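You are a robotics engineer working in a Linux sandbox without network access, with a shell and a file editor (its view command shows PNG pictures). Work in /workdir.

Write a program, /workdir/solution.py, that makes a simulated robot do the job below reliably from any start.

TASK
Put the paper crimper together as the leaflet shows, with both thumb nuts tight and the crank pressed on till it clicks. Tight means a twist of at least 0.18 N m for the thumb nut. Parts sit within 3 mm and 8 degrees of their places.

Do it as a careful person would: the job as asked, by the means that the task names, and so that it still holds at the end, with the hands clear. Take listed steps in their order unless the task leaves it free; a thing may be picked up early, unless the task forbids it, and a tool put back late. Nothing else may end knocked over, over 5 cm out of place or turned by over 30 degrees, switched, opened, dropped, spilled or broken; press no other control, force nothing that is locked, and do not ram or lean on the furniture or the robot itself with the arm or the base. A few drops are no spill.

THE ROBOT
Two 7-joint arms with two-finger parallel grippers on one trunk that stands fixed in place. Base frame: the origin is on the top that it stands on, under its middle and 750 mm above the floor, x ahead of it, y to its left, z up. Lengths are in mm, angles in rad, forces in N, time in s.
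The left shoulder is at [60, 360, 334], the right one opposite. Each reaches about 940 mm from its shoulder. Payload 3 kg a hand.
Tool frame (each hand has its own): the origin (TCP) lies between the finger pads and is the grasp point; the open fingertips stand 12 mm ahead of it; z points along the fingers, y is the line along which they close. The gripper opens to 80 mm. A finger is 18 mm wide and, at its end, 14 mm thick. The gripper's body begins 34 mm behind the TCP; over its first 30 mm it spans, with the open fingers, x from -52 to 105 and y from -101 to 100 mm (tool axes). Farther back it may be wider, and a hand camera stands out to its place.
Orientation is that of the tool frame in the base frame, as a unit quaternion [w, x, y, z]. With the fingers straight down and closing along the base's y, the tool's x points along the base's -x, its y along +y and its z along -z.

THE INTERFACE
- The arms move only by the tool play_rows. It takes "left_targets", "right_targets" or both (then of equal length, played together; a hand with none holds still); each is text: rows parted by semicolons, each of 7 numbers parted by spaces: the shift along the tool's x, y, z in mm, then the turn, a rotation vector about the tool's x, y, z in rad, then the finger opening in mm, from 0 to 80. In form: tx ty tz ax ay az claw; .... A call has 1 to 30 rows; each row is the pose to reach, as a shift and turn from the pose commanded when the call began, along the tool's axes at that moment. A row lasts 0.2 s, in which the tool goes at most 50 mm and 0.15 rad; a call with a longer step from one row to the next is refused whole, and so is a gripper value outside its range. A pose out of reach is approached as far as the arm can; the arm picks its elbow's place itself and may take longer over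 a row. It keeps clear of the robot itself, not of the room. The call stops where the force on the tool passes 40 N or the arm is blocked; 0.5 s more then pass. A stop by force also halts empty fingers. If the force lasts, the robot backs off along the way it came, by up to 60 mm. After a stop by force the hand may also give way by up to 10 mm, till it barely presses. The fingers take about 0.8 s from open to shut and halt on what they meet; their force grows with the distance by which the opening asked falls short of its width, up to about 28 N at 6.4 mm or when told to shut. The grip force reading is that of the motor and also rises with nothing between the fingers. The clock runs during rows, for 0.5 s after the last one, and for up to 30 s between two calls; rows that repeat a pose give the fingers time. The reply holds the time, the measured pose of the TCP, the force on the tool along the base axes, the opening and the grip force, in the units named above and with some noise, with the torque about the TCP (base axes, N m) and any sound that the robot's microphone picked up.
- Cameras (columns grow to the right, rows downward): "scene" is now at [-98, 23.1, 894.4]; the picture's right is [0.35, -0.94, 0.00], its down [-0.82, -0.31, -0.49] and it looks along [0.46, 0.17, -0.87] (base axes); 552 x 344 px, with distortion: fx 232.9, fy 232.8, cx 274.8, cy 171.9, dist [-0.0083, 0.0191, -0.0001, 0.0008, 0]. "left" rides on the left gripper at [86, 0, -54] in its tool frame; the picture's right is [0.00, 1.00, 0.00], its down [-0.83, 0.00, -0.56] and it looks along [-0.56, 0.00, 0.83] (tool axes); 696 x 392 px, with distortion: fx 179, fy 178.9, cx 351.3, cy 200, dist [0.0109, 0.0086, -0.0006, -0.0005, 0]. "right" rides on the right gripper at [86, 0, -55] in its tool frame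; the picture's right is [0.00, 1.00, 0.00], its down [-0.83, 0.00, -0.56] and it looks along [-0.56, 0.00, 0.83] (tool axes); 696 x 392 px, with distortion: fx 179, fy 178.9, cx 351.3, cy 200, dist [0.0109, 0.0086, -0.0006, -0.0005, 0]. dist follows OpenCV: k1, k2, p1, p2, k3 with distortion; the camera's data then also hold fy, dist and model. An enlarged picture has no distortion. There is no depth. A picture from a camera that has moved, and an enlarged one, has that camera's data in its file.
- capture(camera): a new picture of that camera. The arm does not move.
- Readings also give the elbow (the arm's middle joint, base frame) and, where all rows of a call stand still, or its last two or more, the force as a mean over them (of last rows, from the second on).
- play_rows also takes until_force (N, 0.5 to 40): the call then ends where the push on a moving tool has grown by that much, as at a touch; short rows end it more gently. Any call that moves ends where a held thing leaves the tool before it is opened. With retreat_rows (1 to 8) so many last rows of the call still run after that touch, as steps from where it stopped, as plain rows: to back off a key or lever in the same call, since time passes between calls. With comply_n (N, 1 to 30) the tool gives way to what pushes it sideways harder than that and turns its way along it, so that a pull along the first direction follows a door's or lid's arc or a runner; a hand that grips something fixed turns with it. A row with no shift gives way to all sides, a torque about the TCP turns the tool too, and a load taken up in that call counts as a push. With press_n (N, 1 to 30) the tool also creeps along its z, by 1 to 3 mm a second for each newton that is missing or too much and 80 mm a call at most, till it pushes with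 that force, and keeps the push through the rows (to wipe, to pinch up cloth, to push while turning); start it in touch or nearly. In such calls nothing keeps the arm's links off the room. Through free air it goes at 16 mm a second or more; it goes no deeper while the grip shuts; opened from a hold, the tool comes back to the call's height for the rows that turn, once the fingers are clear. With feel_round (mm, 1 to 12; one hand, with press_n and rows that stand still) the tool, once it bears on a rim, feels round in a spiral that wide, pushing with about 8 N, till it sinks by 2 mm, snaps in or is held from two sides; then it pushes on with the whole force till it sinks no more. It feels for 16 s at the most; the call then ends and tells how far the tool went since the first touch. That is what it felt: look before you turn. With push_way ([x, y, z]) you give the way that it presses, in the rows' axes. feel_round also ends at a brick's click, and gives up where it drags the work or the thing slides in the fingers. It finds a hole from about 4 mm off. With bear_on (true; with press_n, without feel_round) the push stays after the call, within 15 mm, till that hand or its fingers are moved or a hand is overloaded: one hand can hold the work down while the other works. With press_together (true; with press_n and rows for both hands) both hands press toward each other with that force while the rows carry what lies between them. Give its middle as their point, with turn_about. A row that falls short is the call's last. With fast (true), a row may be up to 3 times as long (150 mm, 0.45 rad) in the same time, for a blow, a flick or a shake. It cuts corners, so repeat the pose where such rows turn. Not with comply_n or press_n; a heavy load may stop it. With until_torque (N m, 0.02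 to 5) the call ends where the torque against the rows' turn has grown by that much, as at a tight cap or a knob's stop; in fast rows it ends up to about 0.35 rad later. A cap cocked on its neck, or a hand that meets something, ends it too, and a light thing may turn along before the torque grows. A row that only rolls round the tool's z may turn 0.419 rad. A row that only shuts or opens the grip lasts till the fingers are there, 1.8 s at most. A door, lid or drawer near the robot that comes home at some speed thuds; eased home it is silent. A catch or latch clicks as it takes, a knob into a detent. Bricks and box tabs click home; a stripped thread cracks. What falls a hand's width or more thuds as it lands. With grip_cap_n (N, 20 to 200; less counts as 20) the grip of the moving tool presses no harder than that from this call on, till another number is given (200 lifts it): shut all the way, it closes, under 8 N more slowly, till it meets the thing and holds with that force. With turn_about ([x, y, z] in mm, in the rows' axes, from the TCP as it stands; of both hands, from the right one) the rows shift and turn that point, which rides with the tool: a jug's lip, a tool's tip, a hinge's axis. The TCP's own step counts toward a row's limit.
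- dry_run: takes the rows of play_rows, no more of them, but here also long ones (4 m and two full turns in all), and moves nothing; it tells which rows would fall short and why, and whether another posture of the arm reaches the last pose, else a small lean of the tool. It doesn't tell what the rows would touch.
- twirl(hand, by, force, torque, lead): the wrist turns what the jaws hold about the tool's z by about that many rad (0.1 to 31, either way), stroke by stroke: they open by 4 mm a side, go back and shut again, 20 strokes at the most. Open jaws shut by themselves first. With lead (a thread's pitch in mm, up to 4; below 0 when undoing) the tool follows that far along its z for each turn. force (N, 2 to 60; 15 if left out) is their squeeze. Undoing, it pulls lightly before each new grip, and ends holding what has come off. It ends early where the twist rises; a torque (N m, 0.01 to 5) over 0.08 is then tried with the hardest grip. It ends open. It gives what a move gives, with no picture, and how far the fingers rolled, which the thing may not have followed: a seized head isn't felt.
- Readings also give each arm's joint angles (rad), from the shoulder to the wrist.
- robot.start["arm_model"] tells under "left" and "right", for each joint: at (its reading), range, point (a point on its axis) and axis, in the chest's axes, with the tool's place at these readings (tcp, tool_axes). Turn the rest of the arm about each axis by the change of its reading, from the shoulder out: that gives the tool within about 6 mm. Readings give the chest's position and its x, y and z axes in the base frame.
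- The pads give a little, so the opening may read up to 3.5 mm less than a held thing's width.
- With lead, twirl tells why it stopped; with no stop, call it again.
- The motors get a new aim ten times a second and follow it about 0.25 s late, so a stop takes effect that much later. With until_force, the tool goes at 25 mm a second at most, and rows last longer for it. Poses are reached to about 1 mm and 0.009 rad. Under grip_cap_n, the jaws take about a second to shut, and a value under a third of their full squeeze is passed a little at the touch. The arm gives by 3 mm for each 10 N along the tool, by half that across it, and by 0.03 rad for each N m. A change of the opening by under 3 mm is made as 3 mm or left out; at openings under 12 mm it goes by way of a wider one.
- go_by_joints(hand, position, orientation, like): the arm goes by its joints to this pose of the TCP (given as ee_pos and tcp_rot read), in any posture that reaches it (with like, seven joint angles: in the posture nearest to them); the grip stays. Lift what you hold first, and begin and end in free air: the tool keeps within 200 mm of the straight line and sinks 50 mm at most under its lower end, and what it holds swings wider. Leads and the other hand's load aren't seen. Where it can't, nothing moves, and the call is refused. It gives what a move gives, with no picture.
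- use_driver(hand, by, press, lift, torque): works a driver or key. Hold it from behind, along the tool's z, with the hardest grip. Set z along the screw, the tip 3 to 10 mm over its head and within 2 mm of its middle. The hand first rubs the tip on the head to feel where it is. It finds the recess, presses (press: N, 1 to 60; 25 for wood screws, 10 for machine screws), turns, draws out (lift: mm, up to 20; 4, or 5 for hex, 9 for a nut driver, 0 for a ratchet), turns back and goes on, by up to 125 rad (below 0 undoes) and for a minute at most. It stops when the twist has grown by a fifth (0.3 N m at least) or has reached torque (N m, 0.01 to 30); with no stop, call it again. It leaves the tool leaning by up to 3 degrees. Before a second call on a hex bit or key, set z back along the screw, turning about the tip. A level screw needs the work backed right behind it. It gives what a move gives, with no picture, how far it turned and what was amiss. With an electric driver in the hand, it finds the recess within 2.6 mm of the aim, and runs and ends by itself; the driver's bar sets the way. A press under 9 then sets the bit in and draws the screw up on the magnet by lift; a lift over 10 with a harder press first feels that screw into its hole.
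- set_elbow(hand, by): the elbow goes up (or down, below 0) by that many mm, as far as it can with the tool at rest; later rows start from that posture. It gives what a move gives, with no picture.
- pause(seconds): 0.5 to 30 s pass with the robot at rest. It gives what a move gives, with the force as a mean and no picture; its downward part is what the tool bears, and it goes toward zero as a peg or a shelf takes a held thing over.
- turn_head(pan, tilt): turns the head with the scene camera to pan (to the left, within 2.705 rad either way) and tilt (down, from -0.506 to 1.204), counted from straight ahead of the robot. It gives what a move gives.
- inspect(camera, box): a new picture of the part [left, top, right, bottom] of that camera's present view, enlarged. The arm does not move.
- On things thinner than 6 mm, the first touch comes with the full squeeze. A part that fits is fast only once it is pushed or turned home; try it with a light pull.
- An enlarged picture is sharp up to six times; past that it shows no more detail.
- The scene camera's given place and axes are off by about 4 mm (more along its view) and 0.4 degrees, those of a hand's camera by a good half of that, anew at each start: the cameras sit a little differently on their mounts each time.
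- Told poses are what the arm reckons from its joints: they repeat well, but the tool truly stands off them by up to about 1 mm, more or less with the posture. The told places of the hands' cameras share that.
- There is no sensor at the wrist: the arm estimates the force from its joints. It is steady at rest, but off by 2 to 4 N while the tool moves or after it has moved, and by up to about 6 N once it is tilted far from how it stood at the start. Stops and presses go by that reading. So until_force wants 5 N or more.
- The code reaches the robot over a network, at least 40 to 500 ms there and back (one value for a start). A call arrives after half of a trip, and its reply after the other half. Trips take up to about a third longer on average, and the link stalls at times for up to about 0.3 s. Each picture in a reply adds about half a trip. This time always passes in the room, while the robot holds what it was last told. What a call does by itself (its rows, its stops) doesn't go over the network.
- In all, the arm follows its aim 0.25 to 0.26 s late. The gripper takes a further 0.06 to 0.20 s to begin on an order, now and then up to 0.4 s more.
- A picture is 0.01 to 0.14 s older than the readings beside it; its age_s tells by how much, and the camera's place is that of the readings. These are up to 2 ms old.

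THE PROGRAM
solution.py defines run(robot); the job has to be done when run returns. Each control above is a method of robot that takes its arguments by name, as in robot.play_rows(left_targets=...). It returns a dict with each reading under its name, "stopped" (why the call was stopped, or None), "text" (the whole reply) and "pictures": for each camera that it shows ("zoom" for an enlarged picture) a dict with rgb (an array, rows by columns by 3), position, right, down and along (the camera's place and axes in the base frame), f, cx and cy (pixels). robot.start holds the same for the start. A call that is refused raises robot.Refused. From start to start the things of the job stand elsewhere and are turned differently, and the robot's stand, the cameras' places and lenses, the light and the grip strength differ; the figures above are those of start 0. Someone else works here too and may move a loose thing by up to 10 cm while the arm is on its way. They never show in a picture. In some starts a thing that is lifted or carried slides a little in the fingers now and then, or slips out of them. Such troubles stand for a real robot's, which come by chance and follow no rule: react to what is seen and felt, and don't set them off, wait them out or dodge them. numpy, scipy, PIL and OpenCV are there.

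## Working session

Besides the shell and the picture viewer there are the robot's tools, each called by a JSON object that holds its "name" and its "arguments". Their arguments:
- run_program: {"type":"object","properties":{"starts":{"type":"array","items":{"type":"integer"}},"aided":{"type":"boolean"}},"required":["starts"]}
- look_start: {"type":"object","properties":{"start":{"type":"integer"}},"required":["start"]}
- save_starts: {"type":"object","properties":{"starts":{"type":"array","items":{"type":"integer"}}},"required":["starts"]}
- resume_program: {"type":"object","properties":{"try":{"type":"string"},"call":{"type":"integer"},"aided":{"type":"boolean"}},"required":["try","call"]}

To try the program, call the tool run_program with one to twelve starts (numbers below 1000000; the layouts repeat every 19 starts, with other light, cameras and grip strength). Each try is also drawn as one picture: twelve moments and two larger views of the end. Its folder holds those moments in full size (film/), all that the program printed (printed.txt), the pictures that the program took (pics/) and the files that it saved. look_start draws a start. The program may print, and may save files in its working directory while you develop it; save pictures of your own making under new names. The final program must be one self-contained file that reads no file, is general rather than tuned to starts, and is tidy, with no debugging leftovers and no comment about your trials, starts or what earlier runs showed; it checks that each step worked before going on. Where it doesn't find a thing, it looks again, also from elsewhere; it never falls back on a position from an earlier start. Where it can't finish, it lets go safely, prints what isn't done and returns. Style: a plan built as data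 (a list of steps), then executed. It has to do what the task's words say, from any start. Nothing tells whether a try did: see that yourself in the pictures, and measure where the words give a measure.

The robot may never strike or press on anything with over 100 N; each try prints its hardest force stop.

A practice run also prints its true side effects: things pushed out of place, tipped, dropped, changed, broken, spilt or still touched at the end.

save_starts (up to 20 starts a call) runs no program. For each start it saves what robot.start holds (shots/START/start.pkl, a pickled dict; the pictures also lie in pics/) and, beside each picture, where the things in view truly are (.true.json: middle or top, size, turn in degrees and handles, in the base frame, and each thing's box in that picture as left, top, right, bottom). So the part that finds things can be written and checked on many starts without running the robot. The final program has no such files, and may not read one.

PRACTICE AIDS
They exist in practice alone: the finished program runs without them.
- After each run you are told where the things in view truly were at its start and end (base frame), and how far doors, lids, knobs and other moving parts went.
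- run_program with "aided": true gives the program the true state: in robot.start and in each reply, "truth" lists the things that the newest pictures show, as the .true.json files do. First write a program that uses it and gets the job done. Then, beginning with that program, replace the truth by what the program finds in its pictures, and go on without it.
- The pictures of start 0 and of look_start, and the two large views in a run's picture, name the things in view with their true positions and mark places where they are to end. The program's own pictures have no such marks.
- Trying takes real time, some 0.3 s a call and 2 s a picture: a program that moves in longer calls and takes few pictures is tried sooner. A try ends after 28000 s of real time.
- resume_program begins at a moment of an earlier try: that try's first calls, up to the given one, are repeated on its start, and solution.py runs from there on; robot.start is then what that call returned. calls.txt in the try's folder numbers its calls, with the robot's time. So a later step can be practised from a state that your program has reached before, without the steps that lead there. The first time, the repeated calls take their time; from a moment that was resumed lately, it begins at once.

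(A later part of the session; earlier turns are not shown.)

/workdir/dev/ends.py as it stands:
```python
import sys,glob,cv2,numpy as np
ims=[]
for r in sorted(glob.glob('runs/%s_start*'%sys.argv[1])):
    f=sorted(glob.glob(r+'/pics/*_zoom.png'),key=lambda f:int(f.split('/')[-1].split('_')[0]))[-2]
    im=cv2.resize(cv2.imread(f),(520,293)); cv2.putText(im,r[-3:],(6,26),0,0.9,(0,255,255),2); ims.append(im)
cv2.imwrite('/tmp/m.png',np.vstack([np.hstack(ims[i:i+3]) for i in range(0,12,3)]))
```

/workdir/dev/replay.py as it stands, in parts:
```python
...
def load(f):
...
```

View /tmp/m.png

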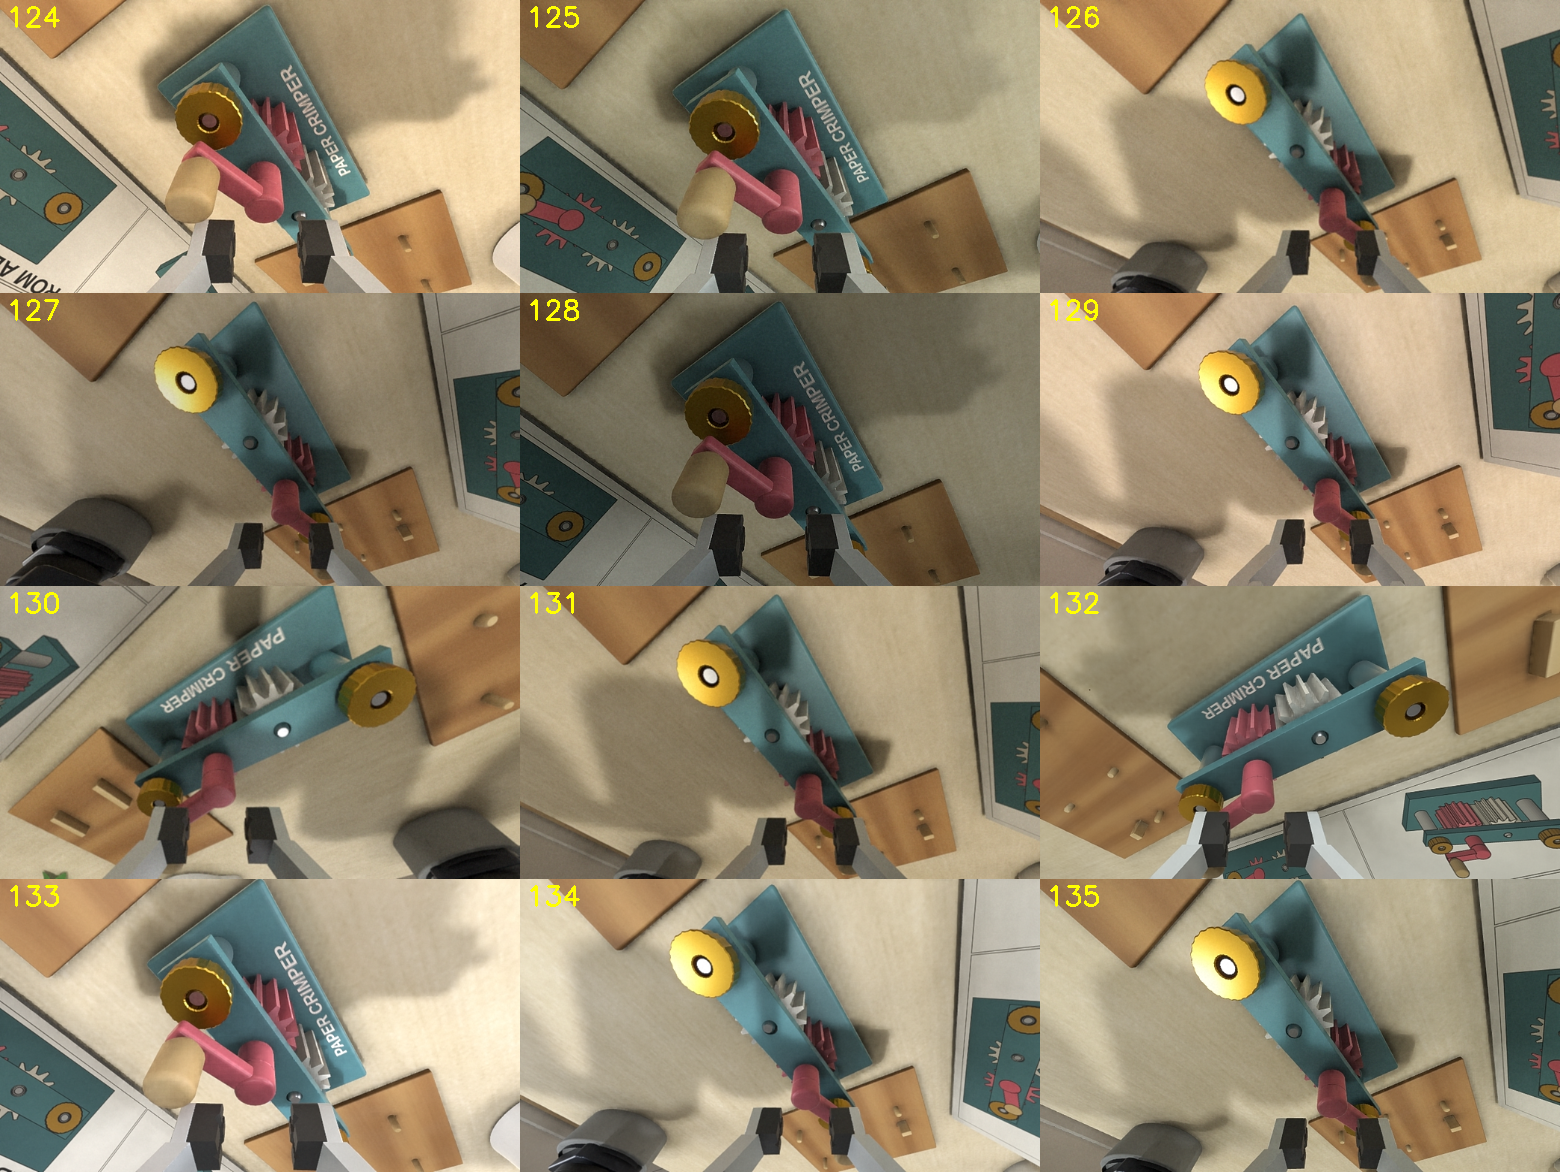

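{"name": "run_program", "arguments": {"starts": [136,137,138,139,140,141,142,143,144,145,146,147]}}

```text
start 136: the program ran to its end; ended at 980 s after 613 calls; force stops 0; side effects: none; picture: runs/049_start136/film.png
truly, at the start (base frame, mm): crimper base middle [345.0, 36.0, 38.0], turned -78.0 degrees; idler roller middle [263.0, 320.0, 30.0], turned -156.0 degrees; drive roller middle [220.0, 226.0, 38.0], turned 73.0 degrees; spacer sleeve middle [221.0, -230.0, 26.0], turned -132.0 degrees; spacer sleeve middle [352.0, -78.0, 26.0], turned 5.0 degrees; bridge plate middle [360.0, 245.0, 22.0], turned -90.0 degrees; thumb nut middle [402.0, -222.0, 13.0], turned 50.0 degrees; thumb nut middle [236.0, -99.0, 13.0], turned 10.0 degrees; crank middle [364.0, -131.0, 15.0], turned 94.0 degrees; glue nozzle middle [530.0, -395.0, 169.0], turned to 120.0 degrees (shut 0.0, open 120.0); glue bottle collar middle [530.0, -395.0, 150.0], turned -128.0 degrees; glue bottle middle [530.0, -395.0, 78.0], turned -128.0 degrees; narrow three-petal cone middle [650.0, -360.0, 27.0], its own corners [[624.0, -332.0, 2.0], [638.0, -398.0, 2.0], [675.0, -388.0, 2.0], [680.0, -333.0, 1.0]], 67% lying open; crimper leaflet middle [542.0, 74.0, 133.0], turned -87.0 degrees; wide three-petal cone middle [650.0, -460.0, 18.0], its own corners [[614.0, -426.0, 16.0], [622.0, -500.0, 9.0], [641.0, -499.0, 30.0], [675.0, -454.0, 3.0]], 52% lying open; flattened three-petal cone middle [650.0, -260.0, 12.0], its own corners [[642.0, -239.0, 1.0], [615.0, -288.0, 0.0], [701.0, -304.0, 5.0], [647.0, -238.0, 3.0]], 64% lying open
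truly, at the end (base frame, mm): crimper base middle [345.0, 34.0, 38.0], turned -80.0 degrees; idler roller middle [341.0, 55.0, 41.0], turned 151.0 degrees; drive roller middle [348.0, 14.0, 49.0], turned 142.0 degrees; spacer sleeve middle [356.0, -28.0, 35.0], turned 153.0 degrees; bridge plate middle [345.0, 35.0, 59.0], turned -80.0 degrees; thumb nut middle [334.0, 97.0, 70.0], turned 15.0 degrees; thumb nut middle [356.0, -29.0, 70.0], turned 14.0 degrees; crank middle [355.0, -2.0, 90.0], turned -67.0 degrees
truly, parts that move: glue nozzle turns from 0 (shut) to 120 (open) degrees: 120 at the start, 120 to 120 on the way, 120 at the end
second thumb nut on its post: the thumb nut is no longer in the hand
second thumb nut on its post: the thumb nut is no longer in the hand
The paper crimper is put together.

start 137: the program ran to its end; ended at 987 s after 623 calls; force stops 0; side effects: none; picture: runs/049_start137/film.png
truly, at the start (base frame, mm): crimper base middle [304.0, 32.0, 38.0], turned -92.0 degrees; idler roller middle [230.0, 265.0, 30.0], turned 146.0 degrees; drive roller middle [251.0, 166.0, 38.0], turned -84.0 degrees; spacer sleeve middle [336.0, -244.0, 26.0], turned 3.0 degrees; spacer sleeve middle [355.0, -99.0, 26.0], turned -11.0 degrees; bridge plate middle [360.0, 245.0, 22.0], turned -90.0 degrees; thumb nut middle [216.0, -157.0, 13.0], turned 156.0 degrees; thumb nut middle [276.0, -250.0, 13.0], turned -19.0 degrees; crank middle [406.0, -224.0, 12.0], turned 45.0 degrees; glue nozzle middle [530.0, -395.0, 169.0], turned to 120.0 degrees (shut 0.0, open 120.0); glue bottle collar middle [530.0, -395.0, 150.0], turned -128.0 degrees; glue bottle middle [530.0, -395.0, 78.0], turned -128.0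 degrees; crimper leaflet middle [539.0, 44.0, 133.0], turned -93.0 degrees; narrow three-petal cone middle [650.0, -360.0, 27.0], its own corners [[624.0, -332.0, 2.0], [638.0, -398.0, 2.0], [675.0, -388.0, 2.0], [680.0, -333.0, 1.0]], 67% lying open; flattened three-petal cone middle [650.0, -260.0, 12.0], its own corners [[642.0, -239.0, 1.0], [615.0, -288.0, 0.0], [701.0, -304.0, 5.0], [647.0, -239.0, 3.0]], 64% lying open; wide three-petal cone middle [650.0, -460.0, 18.0], its own corners [[614.0, -426.0, 16.0], [622.0, -500.0, 9.0], [641.0, -500.0, 30.0], [675.0, -454.0, 3.0]], 52% lying open
truly, at the end (base frame, mm): crimper base middle [305.0, 31.0, 38.0], turned -92.0 degrees; idler roller middle [305.0, 52.0, 41.0], turned 40.0 degrees; drive roller middle [304.0, 10.0, 49.0], turned -28.0 degrees; spacer sleeve middle [307.0, 94.0, 35.0], turned 95.0 degrees; spacer sleeve middle [302.0, -33.0, 35.0], turned 0.0 degrees; bridge plate middle [305.0, 31.0, 59.0], turned -92.0 degrees; thumb nut middle [302.0, -33.0, 70.0], turned 127.0 degrees; thumb nut middle [307.0, 95.0, 70.0], turned -73.0 degrees; crank middle [307.0, -7.0, 90.0], turned -80.0 degrees
truly, parts that move: glue nozzle turns from 0 (shut) to 120 (open) degrees: 120 at the start, 120 to 120 on the way, 120 at the end
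second thumb nut on its post: the thumb nut is no longer in the hand
The paper crimper is put together.

start 138: the program ran to its end; ended at 761 s after 527 calls; force stops 0; side effects: none; picture: runs/049_start138/film.png
truly, at the start (base frame, mm): crimper base middle [265.0, -10.0, 38.0], turned -90.0 degrees; idler roller middle [180.0, 236.0, 30.0], turned 5.0 degrees; drive roller middle [236.0, 173.0, 38.0], turned 2.0 degrees; spacer sleeve middle [218.0, -219.0, 26.0], turned 167.0 degrees; spacer sleeve middle [327.0, -136.0, 26.0], turned -105.0 degrees; bridge plate middle [302.0, 185.0, 22.0], turned -89.0 degrees; thumb nut middle [271.0, -236.0, 13.0], turned 161.0 degrees; thumb nut middle [180.0, -301.0, 13.0], turned 112.0 degrees; crank middle [164.0, -128.0, 11.0], turned 47.0 degrees; glue nozzle middle [480.0, -445.0, 169.0], turned to 120.0 degrees (shut 0.0, open 120.0); glue bottle collar middle [480.0, -445.0, 150.0], turned -128.0 degrees; glue bottle middle [480.0, -445.0, 78.0], turned -128.0 degrees; crimper leaflet middle [497.0, 6.0, 133.0], turned -93.0 degrees; narrow three-petal cone middle [600.0, -410.0, 27.0], its own corners [[574.0, -382.0, 2.0], [588.0, -448.0, 2.0], [625.0, -438.0, 2.0], [630.0, -383.0, 1.0]], 67% lying open; flattened three-petal cone middle [600.0, -310.0, 12.0], its own corners [[592.0, -289.0, 1.0], [565.0, -338.0, 0.0], [651.0, -354.0, 5.0], [597.0, -288.0, 3.0]], 64% lying open; wide three-petal cone middle [600.0, -510.0, 18.0], its own corners [[564.0, -476.0, 16.0], [572.0, -550.0, 9.0], [591.0, -549.0, 30.0], [625.0, -504.0, 3.0]], 52% lying open
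truly, at the end (base frame, mm): crimper base middle [265.0, -8.0, 38.0], turned -91.0 degrees; idler roller middle [265.0, 13.0, 41.0], turned -105.0 degrees; drive roller middle [265.0, -30.0, 49.0], turned 18.0 degrees; bridge plate middle [265.0, -8.0, 59.0], turned -91.0 degrees; thumb nut middle [266.0, 56.0, 70.0], turned 93.0 degrees; thumb nut middle [264.0, -72.0, 70.0], turned 67.0 degrees; crank middle [269.0, -46.0, 90.0], turned -79.0 degrees; art brush middle [-60.0, -690.0, 5.0], turned -90.0 degrees
truly, parts that move: glue nozzle turns from 0 (shut) to 120 (open) degrees: 120 at the start, 120 to 120 on the way, 120 at the end; glue gun trigger slides from 0 (shut) to 12 (open) mm: -0 at the start, -0 to -0 on the way, -0 at the end
The paper crimper is put together.

start 139: the program ran to its end; ended at 862 s after 484 calls; force stops 0; side effects: none; picture: runs/049_start139/film.png
truly, at the start (base frame, mm): crimper base middle [264.0, 91.0, 38.0], turned -84.0 degrees; idler roller middle [237.0, 371.0, 30.0], turned -48.0 degrees; drive roller middle [239.0, 275.0, 38.0], turned -22.0 degrees; spacer sleeve middle [255.0, -30.0, 26.0], turned -95.0 degrees; spacer sleeve middle [315.0, -32.0, 26.0], turned -72.0 degrees; bridge plate middle [310.0, 295.0, 22.0], turned -90.0 degrees; thumb nut middle [274.0, -81.0, 13.0], turned -54.0 degrees; thumb nut middle [329.0, -165.0, 13.0], turned 23.0 degrees; crank middle [259.0, -168.0, 15.0], turned 42.0 degrees; glue nozzle middle [480.0, -345.0, 169.0], turned to 120.0 degrees (shut 0.0, open 120.0); glue bottle collar middle [480.0, -345.0, 150.0], turned -128.0 degrees; crimper leaflet middle [489.0, 166.0, 133.0], turned -90.0 degrees; flattened three-petal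 cone middle [600.0, -210.0, 12.0], its own corners [[592.0, -189.0, 1.0], [565.0, -238.0, 0.0], [651.0, -254.0, 5.0], [597.0, -188.0, 3.0]], 64% lying open; glue bottle middle [480.0, -345.0, 78.0], turned -128.0 degrees; glue dish middle [560.0, 445.0, 18.0], turned -90.0 degrees; narrow three-petal cone middle [600.0, -310.0, 27.0], its own corners [[574.0, -282.0, 2.0], [588.0, -348.0, 2.0], [625.0, -338.0, 2.0], [630.0, -283.0, 1.0]], 67% lying open
truly, at the end (base frame, mm): crimper base middle [265.0, 92.0, 38.0], turned -84.0 degrees; idler roller middle [263.0, 113.0, 41.0], turned 176.0 degrees; drive roller middle [267.0, 70.0, 49.0], turned -19.0 degrees; spacer sleeve middle [271.0, 28.0, 35.0], turned -62.0 degrees; bridge plate middle [265.0, 92.0, 59.0], turned -85.0 degrees; thumb nut middle [259.0, 155.0, 70.0], turned -80.0 degrees; thumb nut middle [272.0, 28.0, 70.0], turned -13.0 degrees; crank middle [273.0, 54.0, 90.0], turned -72.0 degrees; art brush middle [-60.0, -590.0, 5.0], turned -90.0 degrees
truly, parts that move: glue nozzle turns from 0 (shut) to 120 (open) degrees: 120 at the start, 120 to 120 on the way, 120 at the end
The paper crimper is put together.

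start 140: the program ran to its end; ended at 853 s after 482 calls; force stops 0; side effects: none; picture: runs/049_start140/film.png
truly, at the start (base frame, mm): crimper base middle [304.0, 36.0, 38.0], turned -91.0 degrees; idler roller middle [241.0, 324.0, 30.0], turned -54.0 degrees; drive roller middle [300.0, 205.0, 38.0], turned -18.0 degrees; spacer sleeve middle [230.0, -248.0, 26.0], turned 65.0 degrees; spacer sleeve middle [239.0, -187.0, 26.0], turned 26.0 degrees; bridge plate middle [360.0, 245.0, 22.0], turned -90.0 degrees; thumb nut middle [385.0, -124.0, 13.0], turned 171.0 degrees; thumb nut middle [277.0, -131.0, 13.0], turned 4.0 degrees; crank middle [383.0, -235.0, 14.0], turned -46.0 degrees; glue nozzle middle [530.0, -395.0, 169.0], turned to 120.0 degrees (shut 0.0, open 120.0); glue bottle collar middle [530.0, -395.0, 150.0], turned -128.0 degrees; crimper leaflet middle [542.0, 88.0, 133.0], turned -94.0 degrees; glue bottle middle [530.0, -395.0, 78.0], turned -128.0 degrees; narrow three-petal cone middle [650.0, -360.0, 27.0], its own corners [[624.0, -332.0, 2.0], [638.0, -398.0, 2.0], [675.0, -388.0, 2.0], [680.0, -333.0, 1.0]], 67% lying open; wide three-petal cone middle [650.0, -460.0, 18.0], its own corners [[614.0, -426.0, 16.0], [622.0, -500.0, 9.0], [641.0, -499.0, 30.0], [675.0, -454.0, 3.0]], 52% lying open; orange middle [697.0, -576.0, 106.0], turned -41.0 degrees
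truly, at the end (base frame, mm): crimper base middle [304.0, 36.0, 38.0], turned -92.0 degrees; idler roller middle [304.0, 57.0, 41.0], turned -140.0 degrees; drive roller middle [303.0, 14.0, 49.0], turned -1.0 degrees; bridge plate middle [304.0, 36.0, 59.0], turned -92.0 degrees; thumb nut middle [306.0, 100.0, 70.0], turned 156.0 degrees; thumb nut middle [302.0, -28.0, 70.0], turned -4.0 degrees; crank middle [307.0, -2.0, 90.0], turned -79.0 degrees
truly, parts that move: glue nozzle turns from 0 (shut) to 120 (open) degrees: 120 at the start, 120 to 120 on the way, 120 at the end
The paper crimper is put together.

start 141: the program ran to its end; ended at 945 s after 504 calls; force stops 0; side effects: none; picture: runs/049_start141/film.png
truly, at the start (base frame, mm): crimper base middle [314.0, -6.0, 38.0], turned -85.0 degrees; idler roller middle [206.0, 295.0, 28.0], turned 94.0 degrees; drive roller middle [305.0, 140.0, 38.0], turned -172.0 degrees; spacer sleeve middle [271.0, -146.0, 26.0], turned -31.0 degrees; spacer sleeve middle [371.0, -266.0, 26.0], turned -105.0 degrees; bridge plate middle [360.0, 195.0, 22.0], turned -90.0 degrees; thumb nut middle [279.0, -302.0, 11.0], turned 8.0 degrees; thumb nut middle [347.0, -123.0, 13.0], turned -101.0 degrees; crank middle [321.0, -202.0, 15.0], turned -35.0 degrees; glue nozzle middle [530.0, -445.0, 169.0], turned to 120.0 degrees (shut 0.0, open 120.0); glue bottle collar middle [530.0, -445.0, 150.0], turned -128.0 degrees; glue bottle middle [530.0, -445.0, 78.0], turned -128.0 degrees; crimper leaflet middle [534.0, 17.0, 133.0], turned -91.0 degrees; bird house ornament middle [559.0, -707.0, 138.0], turned -144.0 degrees; oval sign middle [550.0, -695.0, 91.0], turned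 -144.0 degrees; wide three-petal cone middle [650.0, -510.0, 18.0], its own corners [[614.0, -476.0, 16.0], [622.0, -550.0, 9.0], [641.0, -549.0, 30.0], [675.0, -504.0, 3.0]], 52% lying open
truly, at the end (base frame, mm): crimper base middle [312.0, -4.0, 38.0], turned -86.0 degrees; idler roller middle [310.0, 18.0, 41.0], turned 44.0 degrees; drive roller middle [314.0, -24.0, 49.0], turned 161.0 degrees; spacer sleeve middle [308.0, 60.0, 35.0], turned -116.0 degrees; bridge plate middle [312.0, -3.0, 59.0], turned -86.0 degrees; thumb nut middle [308.0, 60.0, 70.0], turned -19.0 degrees; thumb nut middle [317.0, -67.0, 70.0], turned -72.0 degrees; crank middle [319.0, -41.0, 90.0], turned -73.0 degrees
truly, parts that move: glue nozzle turns from 0 (shut) to 120 (open) degrees: 120 at the start, 120 to 120 on the way, 120 at the end
The paper crimper is put together.

start 142: the program ran to its end; ended at 852 s after 585 calls; force stops 0; side effects: none; picture: runs/049_start142/film.png
truly, at the start (base frame, mm): crimper base middle [310.0, 44.0, 38.0], turned -91.0 degrees; idler roller middle [218.0, 345.0, 28.0], turned -171.0 degrees; drive roller middle [285.0, 231.0, 38.0], turned 6.0 degrees; spacer sleeve middle [193.0, -234.0, 8.0], turned -94.0 degrees; spacer sleeve middle [406.0, -95.0, 26.0], turned -176.0 degrees; bridge plate middle [360.0, 245.0, 22.0], turned -90.0 degrees; thumb nut middle [367.0, -264.0, 8.0], turned -34.0 degrees; thumb nut middle [297.0, -242.0, 13.0], turned -23.0 degrees; crank middle [297.0, -181.0, 15.0], turned -135.0 degrees; glue nozzle middle [530.0, -395.0, 169.0], turned to 120.0 degrees (shut 0.0, open 120.0); glue bottle collar middle [530.0, -395.0, 150.0], turned -128.0 degrees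; glue bottle middle [530.0, -395.0, 78.0], turned -128.0 degrees; crimper leaflet middle [547.0, 52.0, 133.0], turned -85.0 degrees; narrow three-petal cone middle [650.0, -360.0, 27.0], its own corners [[624.0, -332.0, 2.0], [638.0, -398.0, 2.0], [675.0, -388.0, 2.0], [680.0, -333.0, 1.0]], 67% lying open; flattened three-petal cone middle [650.0, -260.0, 12.0], its own corners [[642.0, -239.0, 1.0], [615.0, -288.0, 0.0], [701.0, -304.0, 5.0], [647.0, -238.0, 3.0]], 64% lying open; wide three-petal cone middle [650.0, -460.0, 18.0], its own corners [[614.0, -426.0, 16.0], [622.0, -500.0, 9.0], [641.0, -499.0, 30.0], [675.0, -454.0, 3.0]], 52% lying open
truly, at the end (base frame, mm): crimper base middle [310.0, 44.0, 38.0], turned -91.0 degrees; idler roller middle [310.0, 65.0, 41.0], turned 116.0 degrees; drive roller middle [310.0, 23.0, 49.0], turned 0.0 degrees; spacer sleeve middle [311.0, 109.0, 35.0], turned -128.0 degrees; bridge plate middle [310.0, 45.0, 59.0], turned -91.0 degrees; thumb nut middle [311.0, 108.0, 70.0], turned 43.0 degrees; thumb nut middle [308.0, -20.0, 70.0], turned -44.0 degrees; crank middle [313.0, 7.0, 90.0], turned -79.0 degrees
truly, parts that move: glue nozzle turns from 0 (shut) to 120 (open) degrees: 120 at the start, 120 to 120 on the way, 120 at the end; sixty second key slides from 0 (shut) to 2 (open) mm: -0 at the start, -0 to -0 on the way, -0 at the end; thirty second key slides from 0 (shut) to 2 (open) mm: -0 at the start, -0 to -0 on the way, -0 at the end
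first thumb nut on its post: the fingers met something on their way
first thumb nut on its post: the fingers met something on their way
second thumb nut on its post: the fingers met something on their way
The paper crimper is put together.

start 143: the program ran to its end; ended at 843 s after 550 calls; force stops 0; side effects: none; picture: runs/049_start143/film.png
truly, at the start (base frame, mm): crimper base middle [269.0, 99.0, 38.0], turned -88.0 degrees; idler roller middle [230.0, 324.0, 30.0], turned -44.0 degrees; drive roller middle [172.0, 248.0, 38.0], turned -171.0 degrees; spacer sleeve middle [264.0, -81.0, 26.0], turned 134.0 degrees; spacer sleeve middle [363.0, -149.0, 26.0], turned -129.0 degrees; bridge plate middle [307.0, 317.0, 22.0], turned -87.0 degrees; thumb nut middle [262.0, -180.0, 13.0], turned -73.0 degrees; thumb nut middle [168.0, -195.0, 13.0], turned 57.0 degrees; crank middle [255.0, -132.0, 15.0], turned 12.0 degrees; glue nozzle middle [480.0, -345.0, 169.0], turned to 120.0 degrees (shut 0.0, open 120.0); glue bottle collar middle [480.0, -345.0, 150.0], turned -128.0 degrees; crimper leaflet middle [493.0, 98.0, 133.0], turned -92.0 degrees; glue bottle middle [480.0, -345.0, 78.0], turned -128.0 degrees; flattened three-petal cone middle [600.0, -210.0, 12.0], its own corners [[592.0, -189.0, 1.0], [565.0, -238.0, 0.0], [651.0, -254.0, 5.0], [597.0, -189.0, 3.0]], 64% lying open; narrow three-petal cone middle [600.0, -310.0, 27.0], its own corners [[574.0, -282.0, 2.0], [588.0, -348.0, 2.0], [625.0, -338.0, 2.0], [630.0, -283.0, 1.0]], 67% lying open; wide two-petal cone middle [710.0, -230.0, 11.0], its own corners [[680.0, -223.0, 23.0], [700.0, -257.0, 1.0], [711.0, -264.0, 15.0], [728.0, -215.0, 4.0]], 48%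 lying open
truly, at the end (base frame, mm): crimper base middle [271.0, 104.0, 38.0], turned -88.0 degrees; idler roller middle [270.0, 125.0, 41.0], turned -136.0 degrees; drive roller middle [271.0, 82.0, 49.0], turned -153.0 degrees; spacer sleeve middle [273.0, 40.0, 35.0], turned -177.0 degrees; bridge plate middle [271.0, 103.0, 59.0], turned -87.0 degrees; thumb nut middle [268.0, 168.0, 70.0], turned -67.0 degrees; thumb nut middle [274.0, 40.0, 70.0], turned 47.0 degrees; crank middle [276.0, 66.0, 90.0], turned -74.0 degrees; art brush middle [-60.0, -590.0, 5.0], turned -90.0 degrees
truly, parts that move: glue nozzle turns from 0 (shut) to 120 (open) degrees: 120 at the start, 120 to 120 on the way, 120 at the end
The paper crimper is put together.

start 144: the program ran to its end; ended at 710 s after 366 calls; force stops 0; side effects: crimp drive on the floor; picture: runs/049_start144/film.png
truly, at the start (base frame, mm): crimper base middle [267.0, 104.0, 38.0], turned -93.0 degrees; idler roller middle [248.0, 319.0, 30.0], turned 95.0 degrees; drive roller middle [213.0, 247.0, 38.0], turned -90.0 degrees; spacer sleeve middle [301.0, -68.0, 26.0], turned 68.0 degrees; spacer sleeve middle [288.0, -238.0, 8.0], turned 0.0 degrees; bridge plate middle [310.0, 295.0, 22.0], turned -90.0 degrees; thumb nut middle [345.0, -203.0, 13.0], turned 75.0 degrees; thumb nut middle [232.0, -89.0, 13.0], turned 31.0 degrees; crank middle [349.0, -32.0, 13.0], turned -90.0 degrees; glue nozzle middle [480.0, -345.0, 169.0], turned to 120.0 degrees (shut 0.0, open 120.0); glue bottle collar middle [480.0, -345.0, 150.0], turned -128.0 degrees; crimper leaflet middle [497.0, 150.0, 133.0], turned -93.0 degrees; glue bottle middle [480.0, -345.0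, 78.0], turned -128.0 degrees; narrow three-petal cone middle [600.0, -310.0, 27.0], its own corners [[574.0, -282.0, 2.0], [588.0, -348.0, 2.0], [625.0, -338.0, 2.0], [630.0, -283.0, 1.0]], 67% lying open; flattened three-petal cone middle [600.0, -210.0, 12.0], its own corners [[592.0, -189.0, 1.0], [565.0, -238.0, 0.0], [651.0, -254.0, 5.0], [597.0, -188.0, 3.0]], 64% lying open; wide two-petal cone middle [710.0, -230.0, 11.0], its own corners [[680.0, -223.0, 23.0], [700.0, -257.0, 1.0], [711.0, -264.0, 15.0], [728.0, -215.0, 4.0]], 48% lying open
truly, at the end (base frame, mm): crimper base middle [267.0, 104.0, 38.0], turned -93.0 degrees; idler roller middle [268.0, 125.0, 41.0], turned 137.0 degrees; drive roller middle [-11.0, 736.0, -726.0], turned 38.0 degrees; spacer sleeve middle [301.0, -68.0, 26.0], turned 68.0 degrees; spacer sleeve middle [288.0, -238.0, 8.0], turned 0.0 degrees; bridge plate middle [310.0, 295.0, 22.0], turned -90.0 degrees; thumb nut middle [345.0, -203.0, 13.0], turned 75.0 degrees; thumb nut middle [232.0, -89.0, 13.0], turned 31.0 degrees; crank middle [349.0, -32.0, 13.0], turned -90.0 degrees; art brush middle [-60.0, -590.0, 5.0], turned -90.0 degrees
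truly, parts that move: glue nozzle turns from 0 (shut) to 120 (open) degrees: 120 at the start, 120 to 120 on the way, 120 at the end; thirty second key slides from 0 (shut) to 2 (open) mm: -0 at the start, -0 to -0 on the way, -0 at the end
idler roller on the white pin: the idler roller is no longer in the hand
drive roller on the pink pin: the drive roller is no longer in the hand
drive roller on the pink pin: no drive roller is to be seen
drive roller on the pink pin: no drive roller is to be seen
drive roller on the pink pin: no drive roller is to be seen
drive roller on the pink pin: no drive roller is to be seen
drive roller on the pink pin: no drive roller is to be seen
drive roller on the pink pin: no drive roller is to be seen
drive roller on the pink pin: no drive roller is to be seen
Not done: drive roller on the pink pin; first sleeve on its post; second sleeve on its post; bridge over the posts and shafts; first thumb nut on its post; first thumb nut tight; second thumb nut on its post; second thumb nut tight; crank on the drive shaft; crank pressed till it clicks; crank turned as in the leaflet; hands clear

start 145: the program ran to its end; ended at 761 s after 525 calls; force stops 0; side effects: none; picture: runs/049_start145/film.png
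truly, at the start (base frame, mm): crimper base middle [315.0, 40.0, 38.0], turned -90.0 degrees; idler roller middle [224.0, 298.0, 30.0], turned 171.0 degrees; drive roller middle [248.0, 166.0, 38.0], turned -104.0 degrees; spacer sleeve middle [241.0, -81.0, 26.0], turned 136.0 degrees; spacer sleeve middle [360.0, -208.0, 26.0], turned -93.0 degrees; bridge plate middle [360.0, 245.0, 22.0], turned -90.0 degrees; thumb nut middle [209.0, -155.0, 11.0], turned 98.0 degrees; thumb nut middle [362.0, -83.0, 13.0], turned -116.0 degrees; crank middle [361.0, -247.0, 14.0], turned 169.0 degrees; glue nozzle middle [530.0, -395.0, 169.0], turned to 120.0 degrees (shut 0.0, open 120.0); glue bottle collar middle [530.0, -395.0, 150.0], turned -128.0 degrees; glue bottle middle [530.0, -395.0, 78.0], turned -128.0 degrees; crimper leaflet middle [548.0, 75.0, 133.0], turned -85.0 degrees; narrow three-petal cone middle [650.0, -360.0, 27.0], its own corners [[624.0, -332.0, 2.0], [638.0, -398.0, 2.0], [675.0, -388.0, 2.0], [680.0, -333.0, 1.0]], 67% lying open; wide three-petal cone middle [650.0, -460.0, 18.0], its own corners [[614.0, -426.0, 16.0], [622.0, -500.0, 9.0], [641.0, -499.0, 30.0], [675.0, -454.0, 3.0]], 52% lying open; flattened three-petal cone middle [650.0, -260.0, 12.0], its own corners [[642.0, -239.0, 1.0], [615.0, -288.0, 0.0], [701.0, -304.0, 5.0], [647.0, -238.0, 3.0]], 64% lying open
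truly, at the end (base frame, mm): crimper base middle [312.0, 41.0, 38.0], turned -91.0 degrees; idler roller middle [312.0, 62.0, 41.0], turned 38.0 degrees; drive roller middle [312.0, 20.0, 49.0], turned -26.0 degrees; bridge plate middle [312.0, 41.0, 59.0], turned -92.0 degrees; thumb nut middle [311.0, -23.0, 70.0], turned 83.0 degrees; thumb nut middle [313.0, 105.0, 70.0], turned -115.0 degrees; crank middle [315.0, 3.0, 90.0], turned -78.0 degrees
truly, parts that move: glue nozzle turns from 0 (shut) to 120 (open) degrees: 120 at the start, 120 to 120 on the way, 120 at the end; sixty second key slides from 0 (shut) to 2 (open) mm: -0 at the start, -0 to -0 on the way, -0 at the end; thirty second key slides from 0 (shut) to 2 (open) mm: -0 at the start, -0 to -0 on the way, -0 at the end
The paper crimper is put together.

start 146: the program ran to its end; ended at 1025 s after 627 calls; force stops 0; side effects: none; picture: runs/049_start146/film.png
truly, at the start (base frame, mm): crimper base middle [265.0, -10.0, 38.0], turned -90.0 degrees; idler roller middle [197.0, 277.0, 30.0], turned 21.0 degrees; drive roller middle [234.0, 117.0, 38.0], turned 87.0 degrees; spacer sleeve middle [187.0, -136.0, 26.0], turned 8.0 degrees; spacer sleeve middle [355.0, -100.0, 8.0], turned 4.0 degrees; bridge plate middle [310.0, 195.0, 22.0], turned -90.0 degrees; thumb nut middle [290.0, -140.0, 13.0], turned -166.0 degrees; thumb nut middle [278.0, -299.0, 13.0], turned 168.0 degrees; crank middle [213.0, -314.0, 11.0], turned 150.0 degrees; glue nozzle middle [480.0, -445.0, 169.0], turned to 120.0 degrees (shut 0.0, open 120.0); glue bottle collar middle [480.0, -445.0, 150.0], turned -128.0 degrees; crimper leaflet middle [498.0, -15.0, 133.0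], turned -91.0 degrees; glue bottle middle [480.0, -445.0, 78.0], turned -128.0 degrees; narrow three-petal cone middle [600.0, -410.0, 27.0], its own corners [[574.0, -382.0, 2.0], [588.0, -448.0, 2.0], [625.0, -438.0, 2.0], [630.0, -383.0, 1.0]], 67% lying open; flattened three-petal cone middle [600.0, -310.0, 12.0], its own corners [[592.0, -289.0, 1.0], [565.0, -338.0, 0.0], [651.0, -354.0, 5.0], [597.0, -288.0, 3.0]], 64% lying open; wide three-petal cone middle [600.0, -510.0, 18.0], its own corners [[564.0, -476.0, 16.0], [572.0, -550.0, 9.0], [591.0, -549.0, 30.0], [625.0, -504.0, 3.0]], 52% lying open
truly, at the end (base frame, mm): crimper base middle [265.0, -11.0, 38.0], turned -91.0 degrees; idler roller middle [265.0, 10.0, 41.0], turned -66.0 degrees; drive roller middle [264.0, -32.0, 49.0], turned 108.0 degrees; spacer sleeve middle [264.0, -75.0, 35.0], turned 71.0 degrees; bridge plate middle [265.0, -11.0, 59.0], turned -91.0 degrees; thumb nut middle [264.0, -75.0, 70.0], turned -113.0 degrees; thumb nut middle [265.0, 53.0, 70.0], turned 95.0 degrees; crank middle [268.0, -49.0, 90.0], turned -77.0 degrees; art brush middle [-60.0, -690.0, 5.0], turned -90.0 degrees
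truly, parts that move: glue nozzle turns from 0 (shut) to 120 (open) degrees: 120 at the start, 120 to 120 on the way, 120 at the end; glue gun trigger slides from 0 (shut) to 12 (open) mm: -0 at the start, -0 to -0 on the way, -0 at the end
first sleeve on its post: the sleeve is no longer in the hand
bridge over the posts and shafts: the bridge is no longer in the hand
bridge over the posts and shafts: the bridge is no longer in the hand
The paper crimper is put together.

start 147: the program ran to its end; ended at 738 s after 488 calls; force stops 1, the hardest at 40 N; side effects: none; picture: runs/049_start147/film.png
truly, at the start (base frame, mm): crimper base middle [301.0, 42.0, 38.0], turned -90.0 degrees; idler roller middle [243.0, 325.0, 30.0], turned -147.0 degrees; drive roller middle [237.0, 172.0, 38.0], turned 73.0 degrees; spacer sleeve middle [325.0, -280.0, 8.0], turned -1.0 degrees; spacer sleeve middle [402.0, -122.0, 26.0], turned -1.0 degrees; bridge plate middle [360.0, 245.0, 22.0], turned -90.0 degrees; thumb nut middle [224.0, -133.0, 13.0], turned -105.0 degrees; thumb nut middle [380.0, -211.0, 13.0], turned -57.0 degrees; crank middle [258.0, -241.0, 15.0], turned 175.0 degrees; glue nozzle middle [530.0, -395.0, 169.0], turned to 120.0 degrees (shut 0.0, open 120.0); crimper leaflet middle [548.0, 40.0, 133.0], turned -89.0 degrees; glue bottle collar middle [530.0, -395.0, 150.0], turned -128.0 degrees; glue bottle middle [530.0, -395.0, 78.0], turned -128.0 degrees; flattened three-petal cone middle [650.0, -260.0, 12.0], its own corners [[642.0, -239.0, 1.0], [615.0, -288.0, 0.0], [701.0, -304.0, 5.0], [647.0, -239.0, 3.0]], 64% lying open; narrow three-petal cone middle [650.0, -360.0, 27.0], its own corners [[624.0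, -332.0, 2.0], [638.0, -398.0, 2.0], [675.0, -388.0, 2.0], [680.0, -333.0, 1.0]], 67% lying open; roller board middle [315.0, 245.0, 11.0], turned -90.0 degrees
truly, at the end (base frame, mm): crimper base middle [303.0, 43.0, 38.0], turned -90.0 degrees; idler roller middle [303.0, 64.0, 41.0], turned -141.0 degrees; drive roller middle [303.0, 22.0, 49.0], turned 1.0 degrees; spacer sleeve middle [303.0, -21.0, 35.0], turned 53.0 degrees; spacer sleeve middle [302.0, 107.0, 35.0], turned 53.0 degrees; bridge plate middle [303.0, 43.0, 59.0], turned -90.0 degrees; thumb nut middle [303.0, -21.0, 70.0], turned -144.0 degrees; thumb nut middle [302.0, 107.0, 70.0], turned -20.0 degrees; crank middle [306.0, 5.0, 90.0], turned -79.0 degrees
truly, parts that move: glue nozzle turns from 0 (shut) to 120 (open) degrees: 120 at the start, 120 to 120 on the way, 120 at the end; sixty second key slides from 0 (shut) to 2 (open) mm: -0 at the start, -0 to -0 on the way, -0 at the end; thirty second key slides from 0 (shut) to 2 (open) mm: -0 at the start, -0 to -0 on the way, -0 at the end
The paper crimper is put together.
```

```bash
cd /workdir && python3 dev/ends.py 049 && sed -n 1,150p runs/049_start144/calls.txt | awk '{printf "%s:%s:%s ", $1,$2,substr($4,1,4)} END{print ""}' | fold -w 230; ls runs/049_start144/film; python3 - <<'E'
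import glob,json,os
for f in sorted(glob.glob('/workdir/runs/049_start144/pics/*.json'),key=lambda f:int(os.path.basename(f).split('_')[0]))[:130]:
    j=json.load(open(f))
    if 'zoom' in f and j['position'][2]<600: print(os.path.basename(f),[round(x) for x in j['position']])
E
```

```text
1:1.0:play 2:3.6:go_b 3:7.3:go_b 4:8.7:play 5:11.5:go_b 6:15.2:go_b 7:16.6:turn 8:16.9:capt 9:17.4:insp 10:18.1:insp 11:18.6:insp 12:19.1:insp 13:19.6:insp 14:20.1:insp 15:29.6:go_b 16:31.0:play 17:32.9:go_b 18:35.8:go_b 19:36.8:p
lay 20:37.2:insp 21:39.0:play 22:39.3:insp 23:41.2:play 24:41.6:insp 25:42.1:insp 26:47.2:go_b 27:50.4:go_b 28:54.0:go_b 29:58.2:go_b 30:59.6:play 31:62.0:go_b 32:65.2:go_b 33:66.3:play 34:66.6:insp 35:68.5:play 36:68.9:insp 37:70
.7:play 38:71.0:insp 39:71.5:insp 40:76.5:go_b 41:78.7:play 42:79.0:insp 43:81.4:play 44:81.8:insp 45:84.9:play 46:87.7:go_b 47:88.0:insp 48:88.7:dry_ 49:89.7:play 50:93.2:play 51:95.2:play 52:96.7:play 53:98.2:play 54:101.8:go_b 
55:105.3:go_b 56:107.3:go_b 57:111.0:go_b 58:112.3:turn 59:112.6:capt 60:113.2:insp 61:113.8:insp 62:114.3:insp 63:114.8:insp 64:115.3:insp 65:115.8:insp 66:125.0:go_b 67:126.9:play 68:128.9:go_b 69:131.5:go_b 70:134.0:go_b 71:135
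.3:play 72:135.7:insp 73:137.1:play 74:137.4:insp 75:140.7:play 76:146.1:go_b 77:146.4:insp 78:146.9:dry_ 79:148.0:play 80:151.6:play 81:153.9:play 82:155.3:play 83:156.8:play 84:159.5:go_b 85:161.0:play 86:161.3:insp 87:163.1:pla
y 88:163.5:insp 89:164.1:insp 90:165.2:dry_ 91:166.4:play 92:167.8:play 93:170.4:play 94:172.3:play 95:174.1:play 96:175.7:play 97:176.9:play 98:178.4:play 99:178.7:insp 100:180.3:play 101:180.7:insp 102:182.8:play 103:184.6:go_b 
104:186.1:play 105:186.4:insp 106:188.0:play 107:188.4:insp 108:190.3:play 109:192.4:go_b 110:192.9:insp 111:193.5:dry_ 112:194.5:play 113:198.0:play 114:199.7:play 115:201.2:play 116:202.7:play 117:205.3:go_b 118:208.6:go_b 119:2
10.6:go_b 120:214.3:go_b 121:215.7:turn 122:216.1:capt 123:216.6:insp 124:217.1:insp 125:217.6:insp 126:218.2:insp 127:218.7:insp 128:219.2:insp 129:227.0:go_b 130:230.8:go_b 131:231.2:insp 132:231.7:insp 133:232.3:insp 134:232.7:
insp 135:233.2:insp 136:233.7:insp 137:236.2:go_b 138:239.8:go_b 139:243.6:go_b 140:247.7:go_b 141:251.6:go_b 142:251.9:insp 143:252.5:insp 144:253.0:insp 145:253.6:insp 146:254.1:insp 147:254.6:insp 148:257.2:play 149:259.2:go_b 
150:260.6:play 
00_0s.png
01_41s.png
02_65s.png
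03_98s.png
04_146s.png
05_203s.png
06_244s.png
07_348s.png
08_451s.png
09_566s.png
10_630s.png
11_710s.png
024_zoom.json [251, 116, 198]
026_zoom.json [353, 105, 176]
029_zoom.json [364, 7, 142]
030_zoom.json [364, 7, 142]
043_zoom.json [352, 106, 180]
045_zoom.json [289, 23, 179]
048_zoom.json [193, 62, 179]
049_zoom.json [193, 62, 179]
053_zoom.json [332, 333, 183]
055_zoom.json [291, 244, 182]
060_zoom.json [331, 346, 188]
091_zoom.json [309, 258, 183]
093_zoom.json [334, 318, 183]
097_zoom.json [225, 298, 210]
107_zoom.json [188, 123, 196]
110_zoom.json [264, 64, 214]
111_zoom.json [264, 64, 214]
122_zoom.json [188, 131, 174]
124_zoom.json [264, 71, 191]
129_zoom.json [298, 263, 190]
131_zoom.json [256, 173, 190]
135_zoom.json [297, 228, 188]
159_zoom.json [346, -40, 344]
160_zoom.json [346, -40, 344]
161_zoom.json [346, -40, 344]
162_zoom.json [346, -40, 344]
163_zoom.json [346, -40, 344]
164_zoom.json [346, -40, 344]
171_zoom.json [346, 41, 343]
172_zoom.json [346, 41, 343]
173_zoom.json [346, 41, 343]
174_zoom.json [346, 41, 343]
175_zoom.json [346, 41, 343]
176_zoom.json [346, 41, 343]
181_zoom.json [376, 56, 181]
183_zoom.json [382, 151, 161]
199_zoom.json [346, -40, 344]
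200_zoom.json [346, -40, 344]
201_zoom.json [346, -40, 344]
202_zoom.json [346, -40, 344]
203_zoom.json [346, -40, 344]
204_zoom.json [346, -40, 344]
211_zoom.json [346, 40, 342]
212_zoom.json [346, 40, 343]
213_zoom.json [346, 40, 343]
214_zoom.json [346, 40, 343]
215_zoom.json [346, 40, 343]
216_zoom.json [346, 40, 343]
219_zoom.json [377, 55, 181]
221_zoom.json [382, 152, 161]
236_zoom.json [346, -39, 343]
237_zoom.json [346, -39, 344]
238_zoom.json [346, -39, 344]
239_zoom.json [346, -39, 344]
240_zoom.json [346, -39, 344]
241_zoom.json [346, -39, 344]
248_zoom.json [345, 41, 343]
249_zoom.json [345, 41, 343]
250_zoom.json [345, 41, 343]
251_zoom.json [345, 41, 343]
252_zoom.json [345, 41, 343]
253_zoom.json [345, 41, 343]
257_zoom.json [376, 55, 181]
259_zoom.json [382, 152, 162]
274_zoom.json [346, -40, 344]
275_zoom.json [346, -40, 344]
276_zoom.json [346, -40, 344]
277_zoom.json [346, -40, 344]
278_zoom.json [346, -40, 344]
279_zoom.json [346, -40, 344]
286_zoom.json [346, 41, 343]
287_zoom.json [346, 41, 343]
288_zoom.json [346, 41, 343]
289_zoom.json [346, 41, 343]
290_zoom.json [346, 41, 343]
291_zoom.json [346, 41, 343]
294_zoom.json [377, 55, 181]
296_zoom.json [383, 152, 161]
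```

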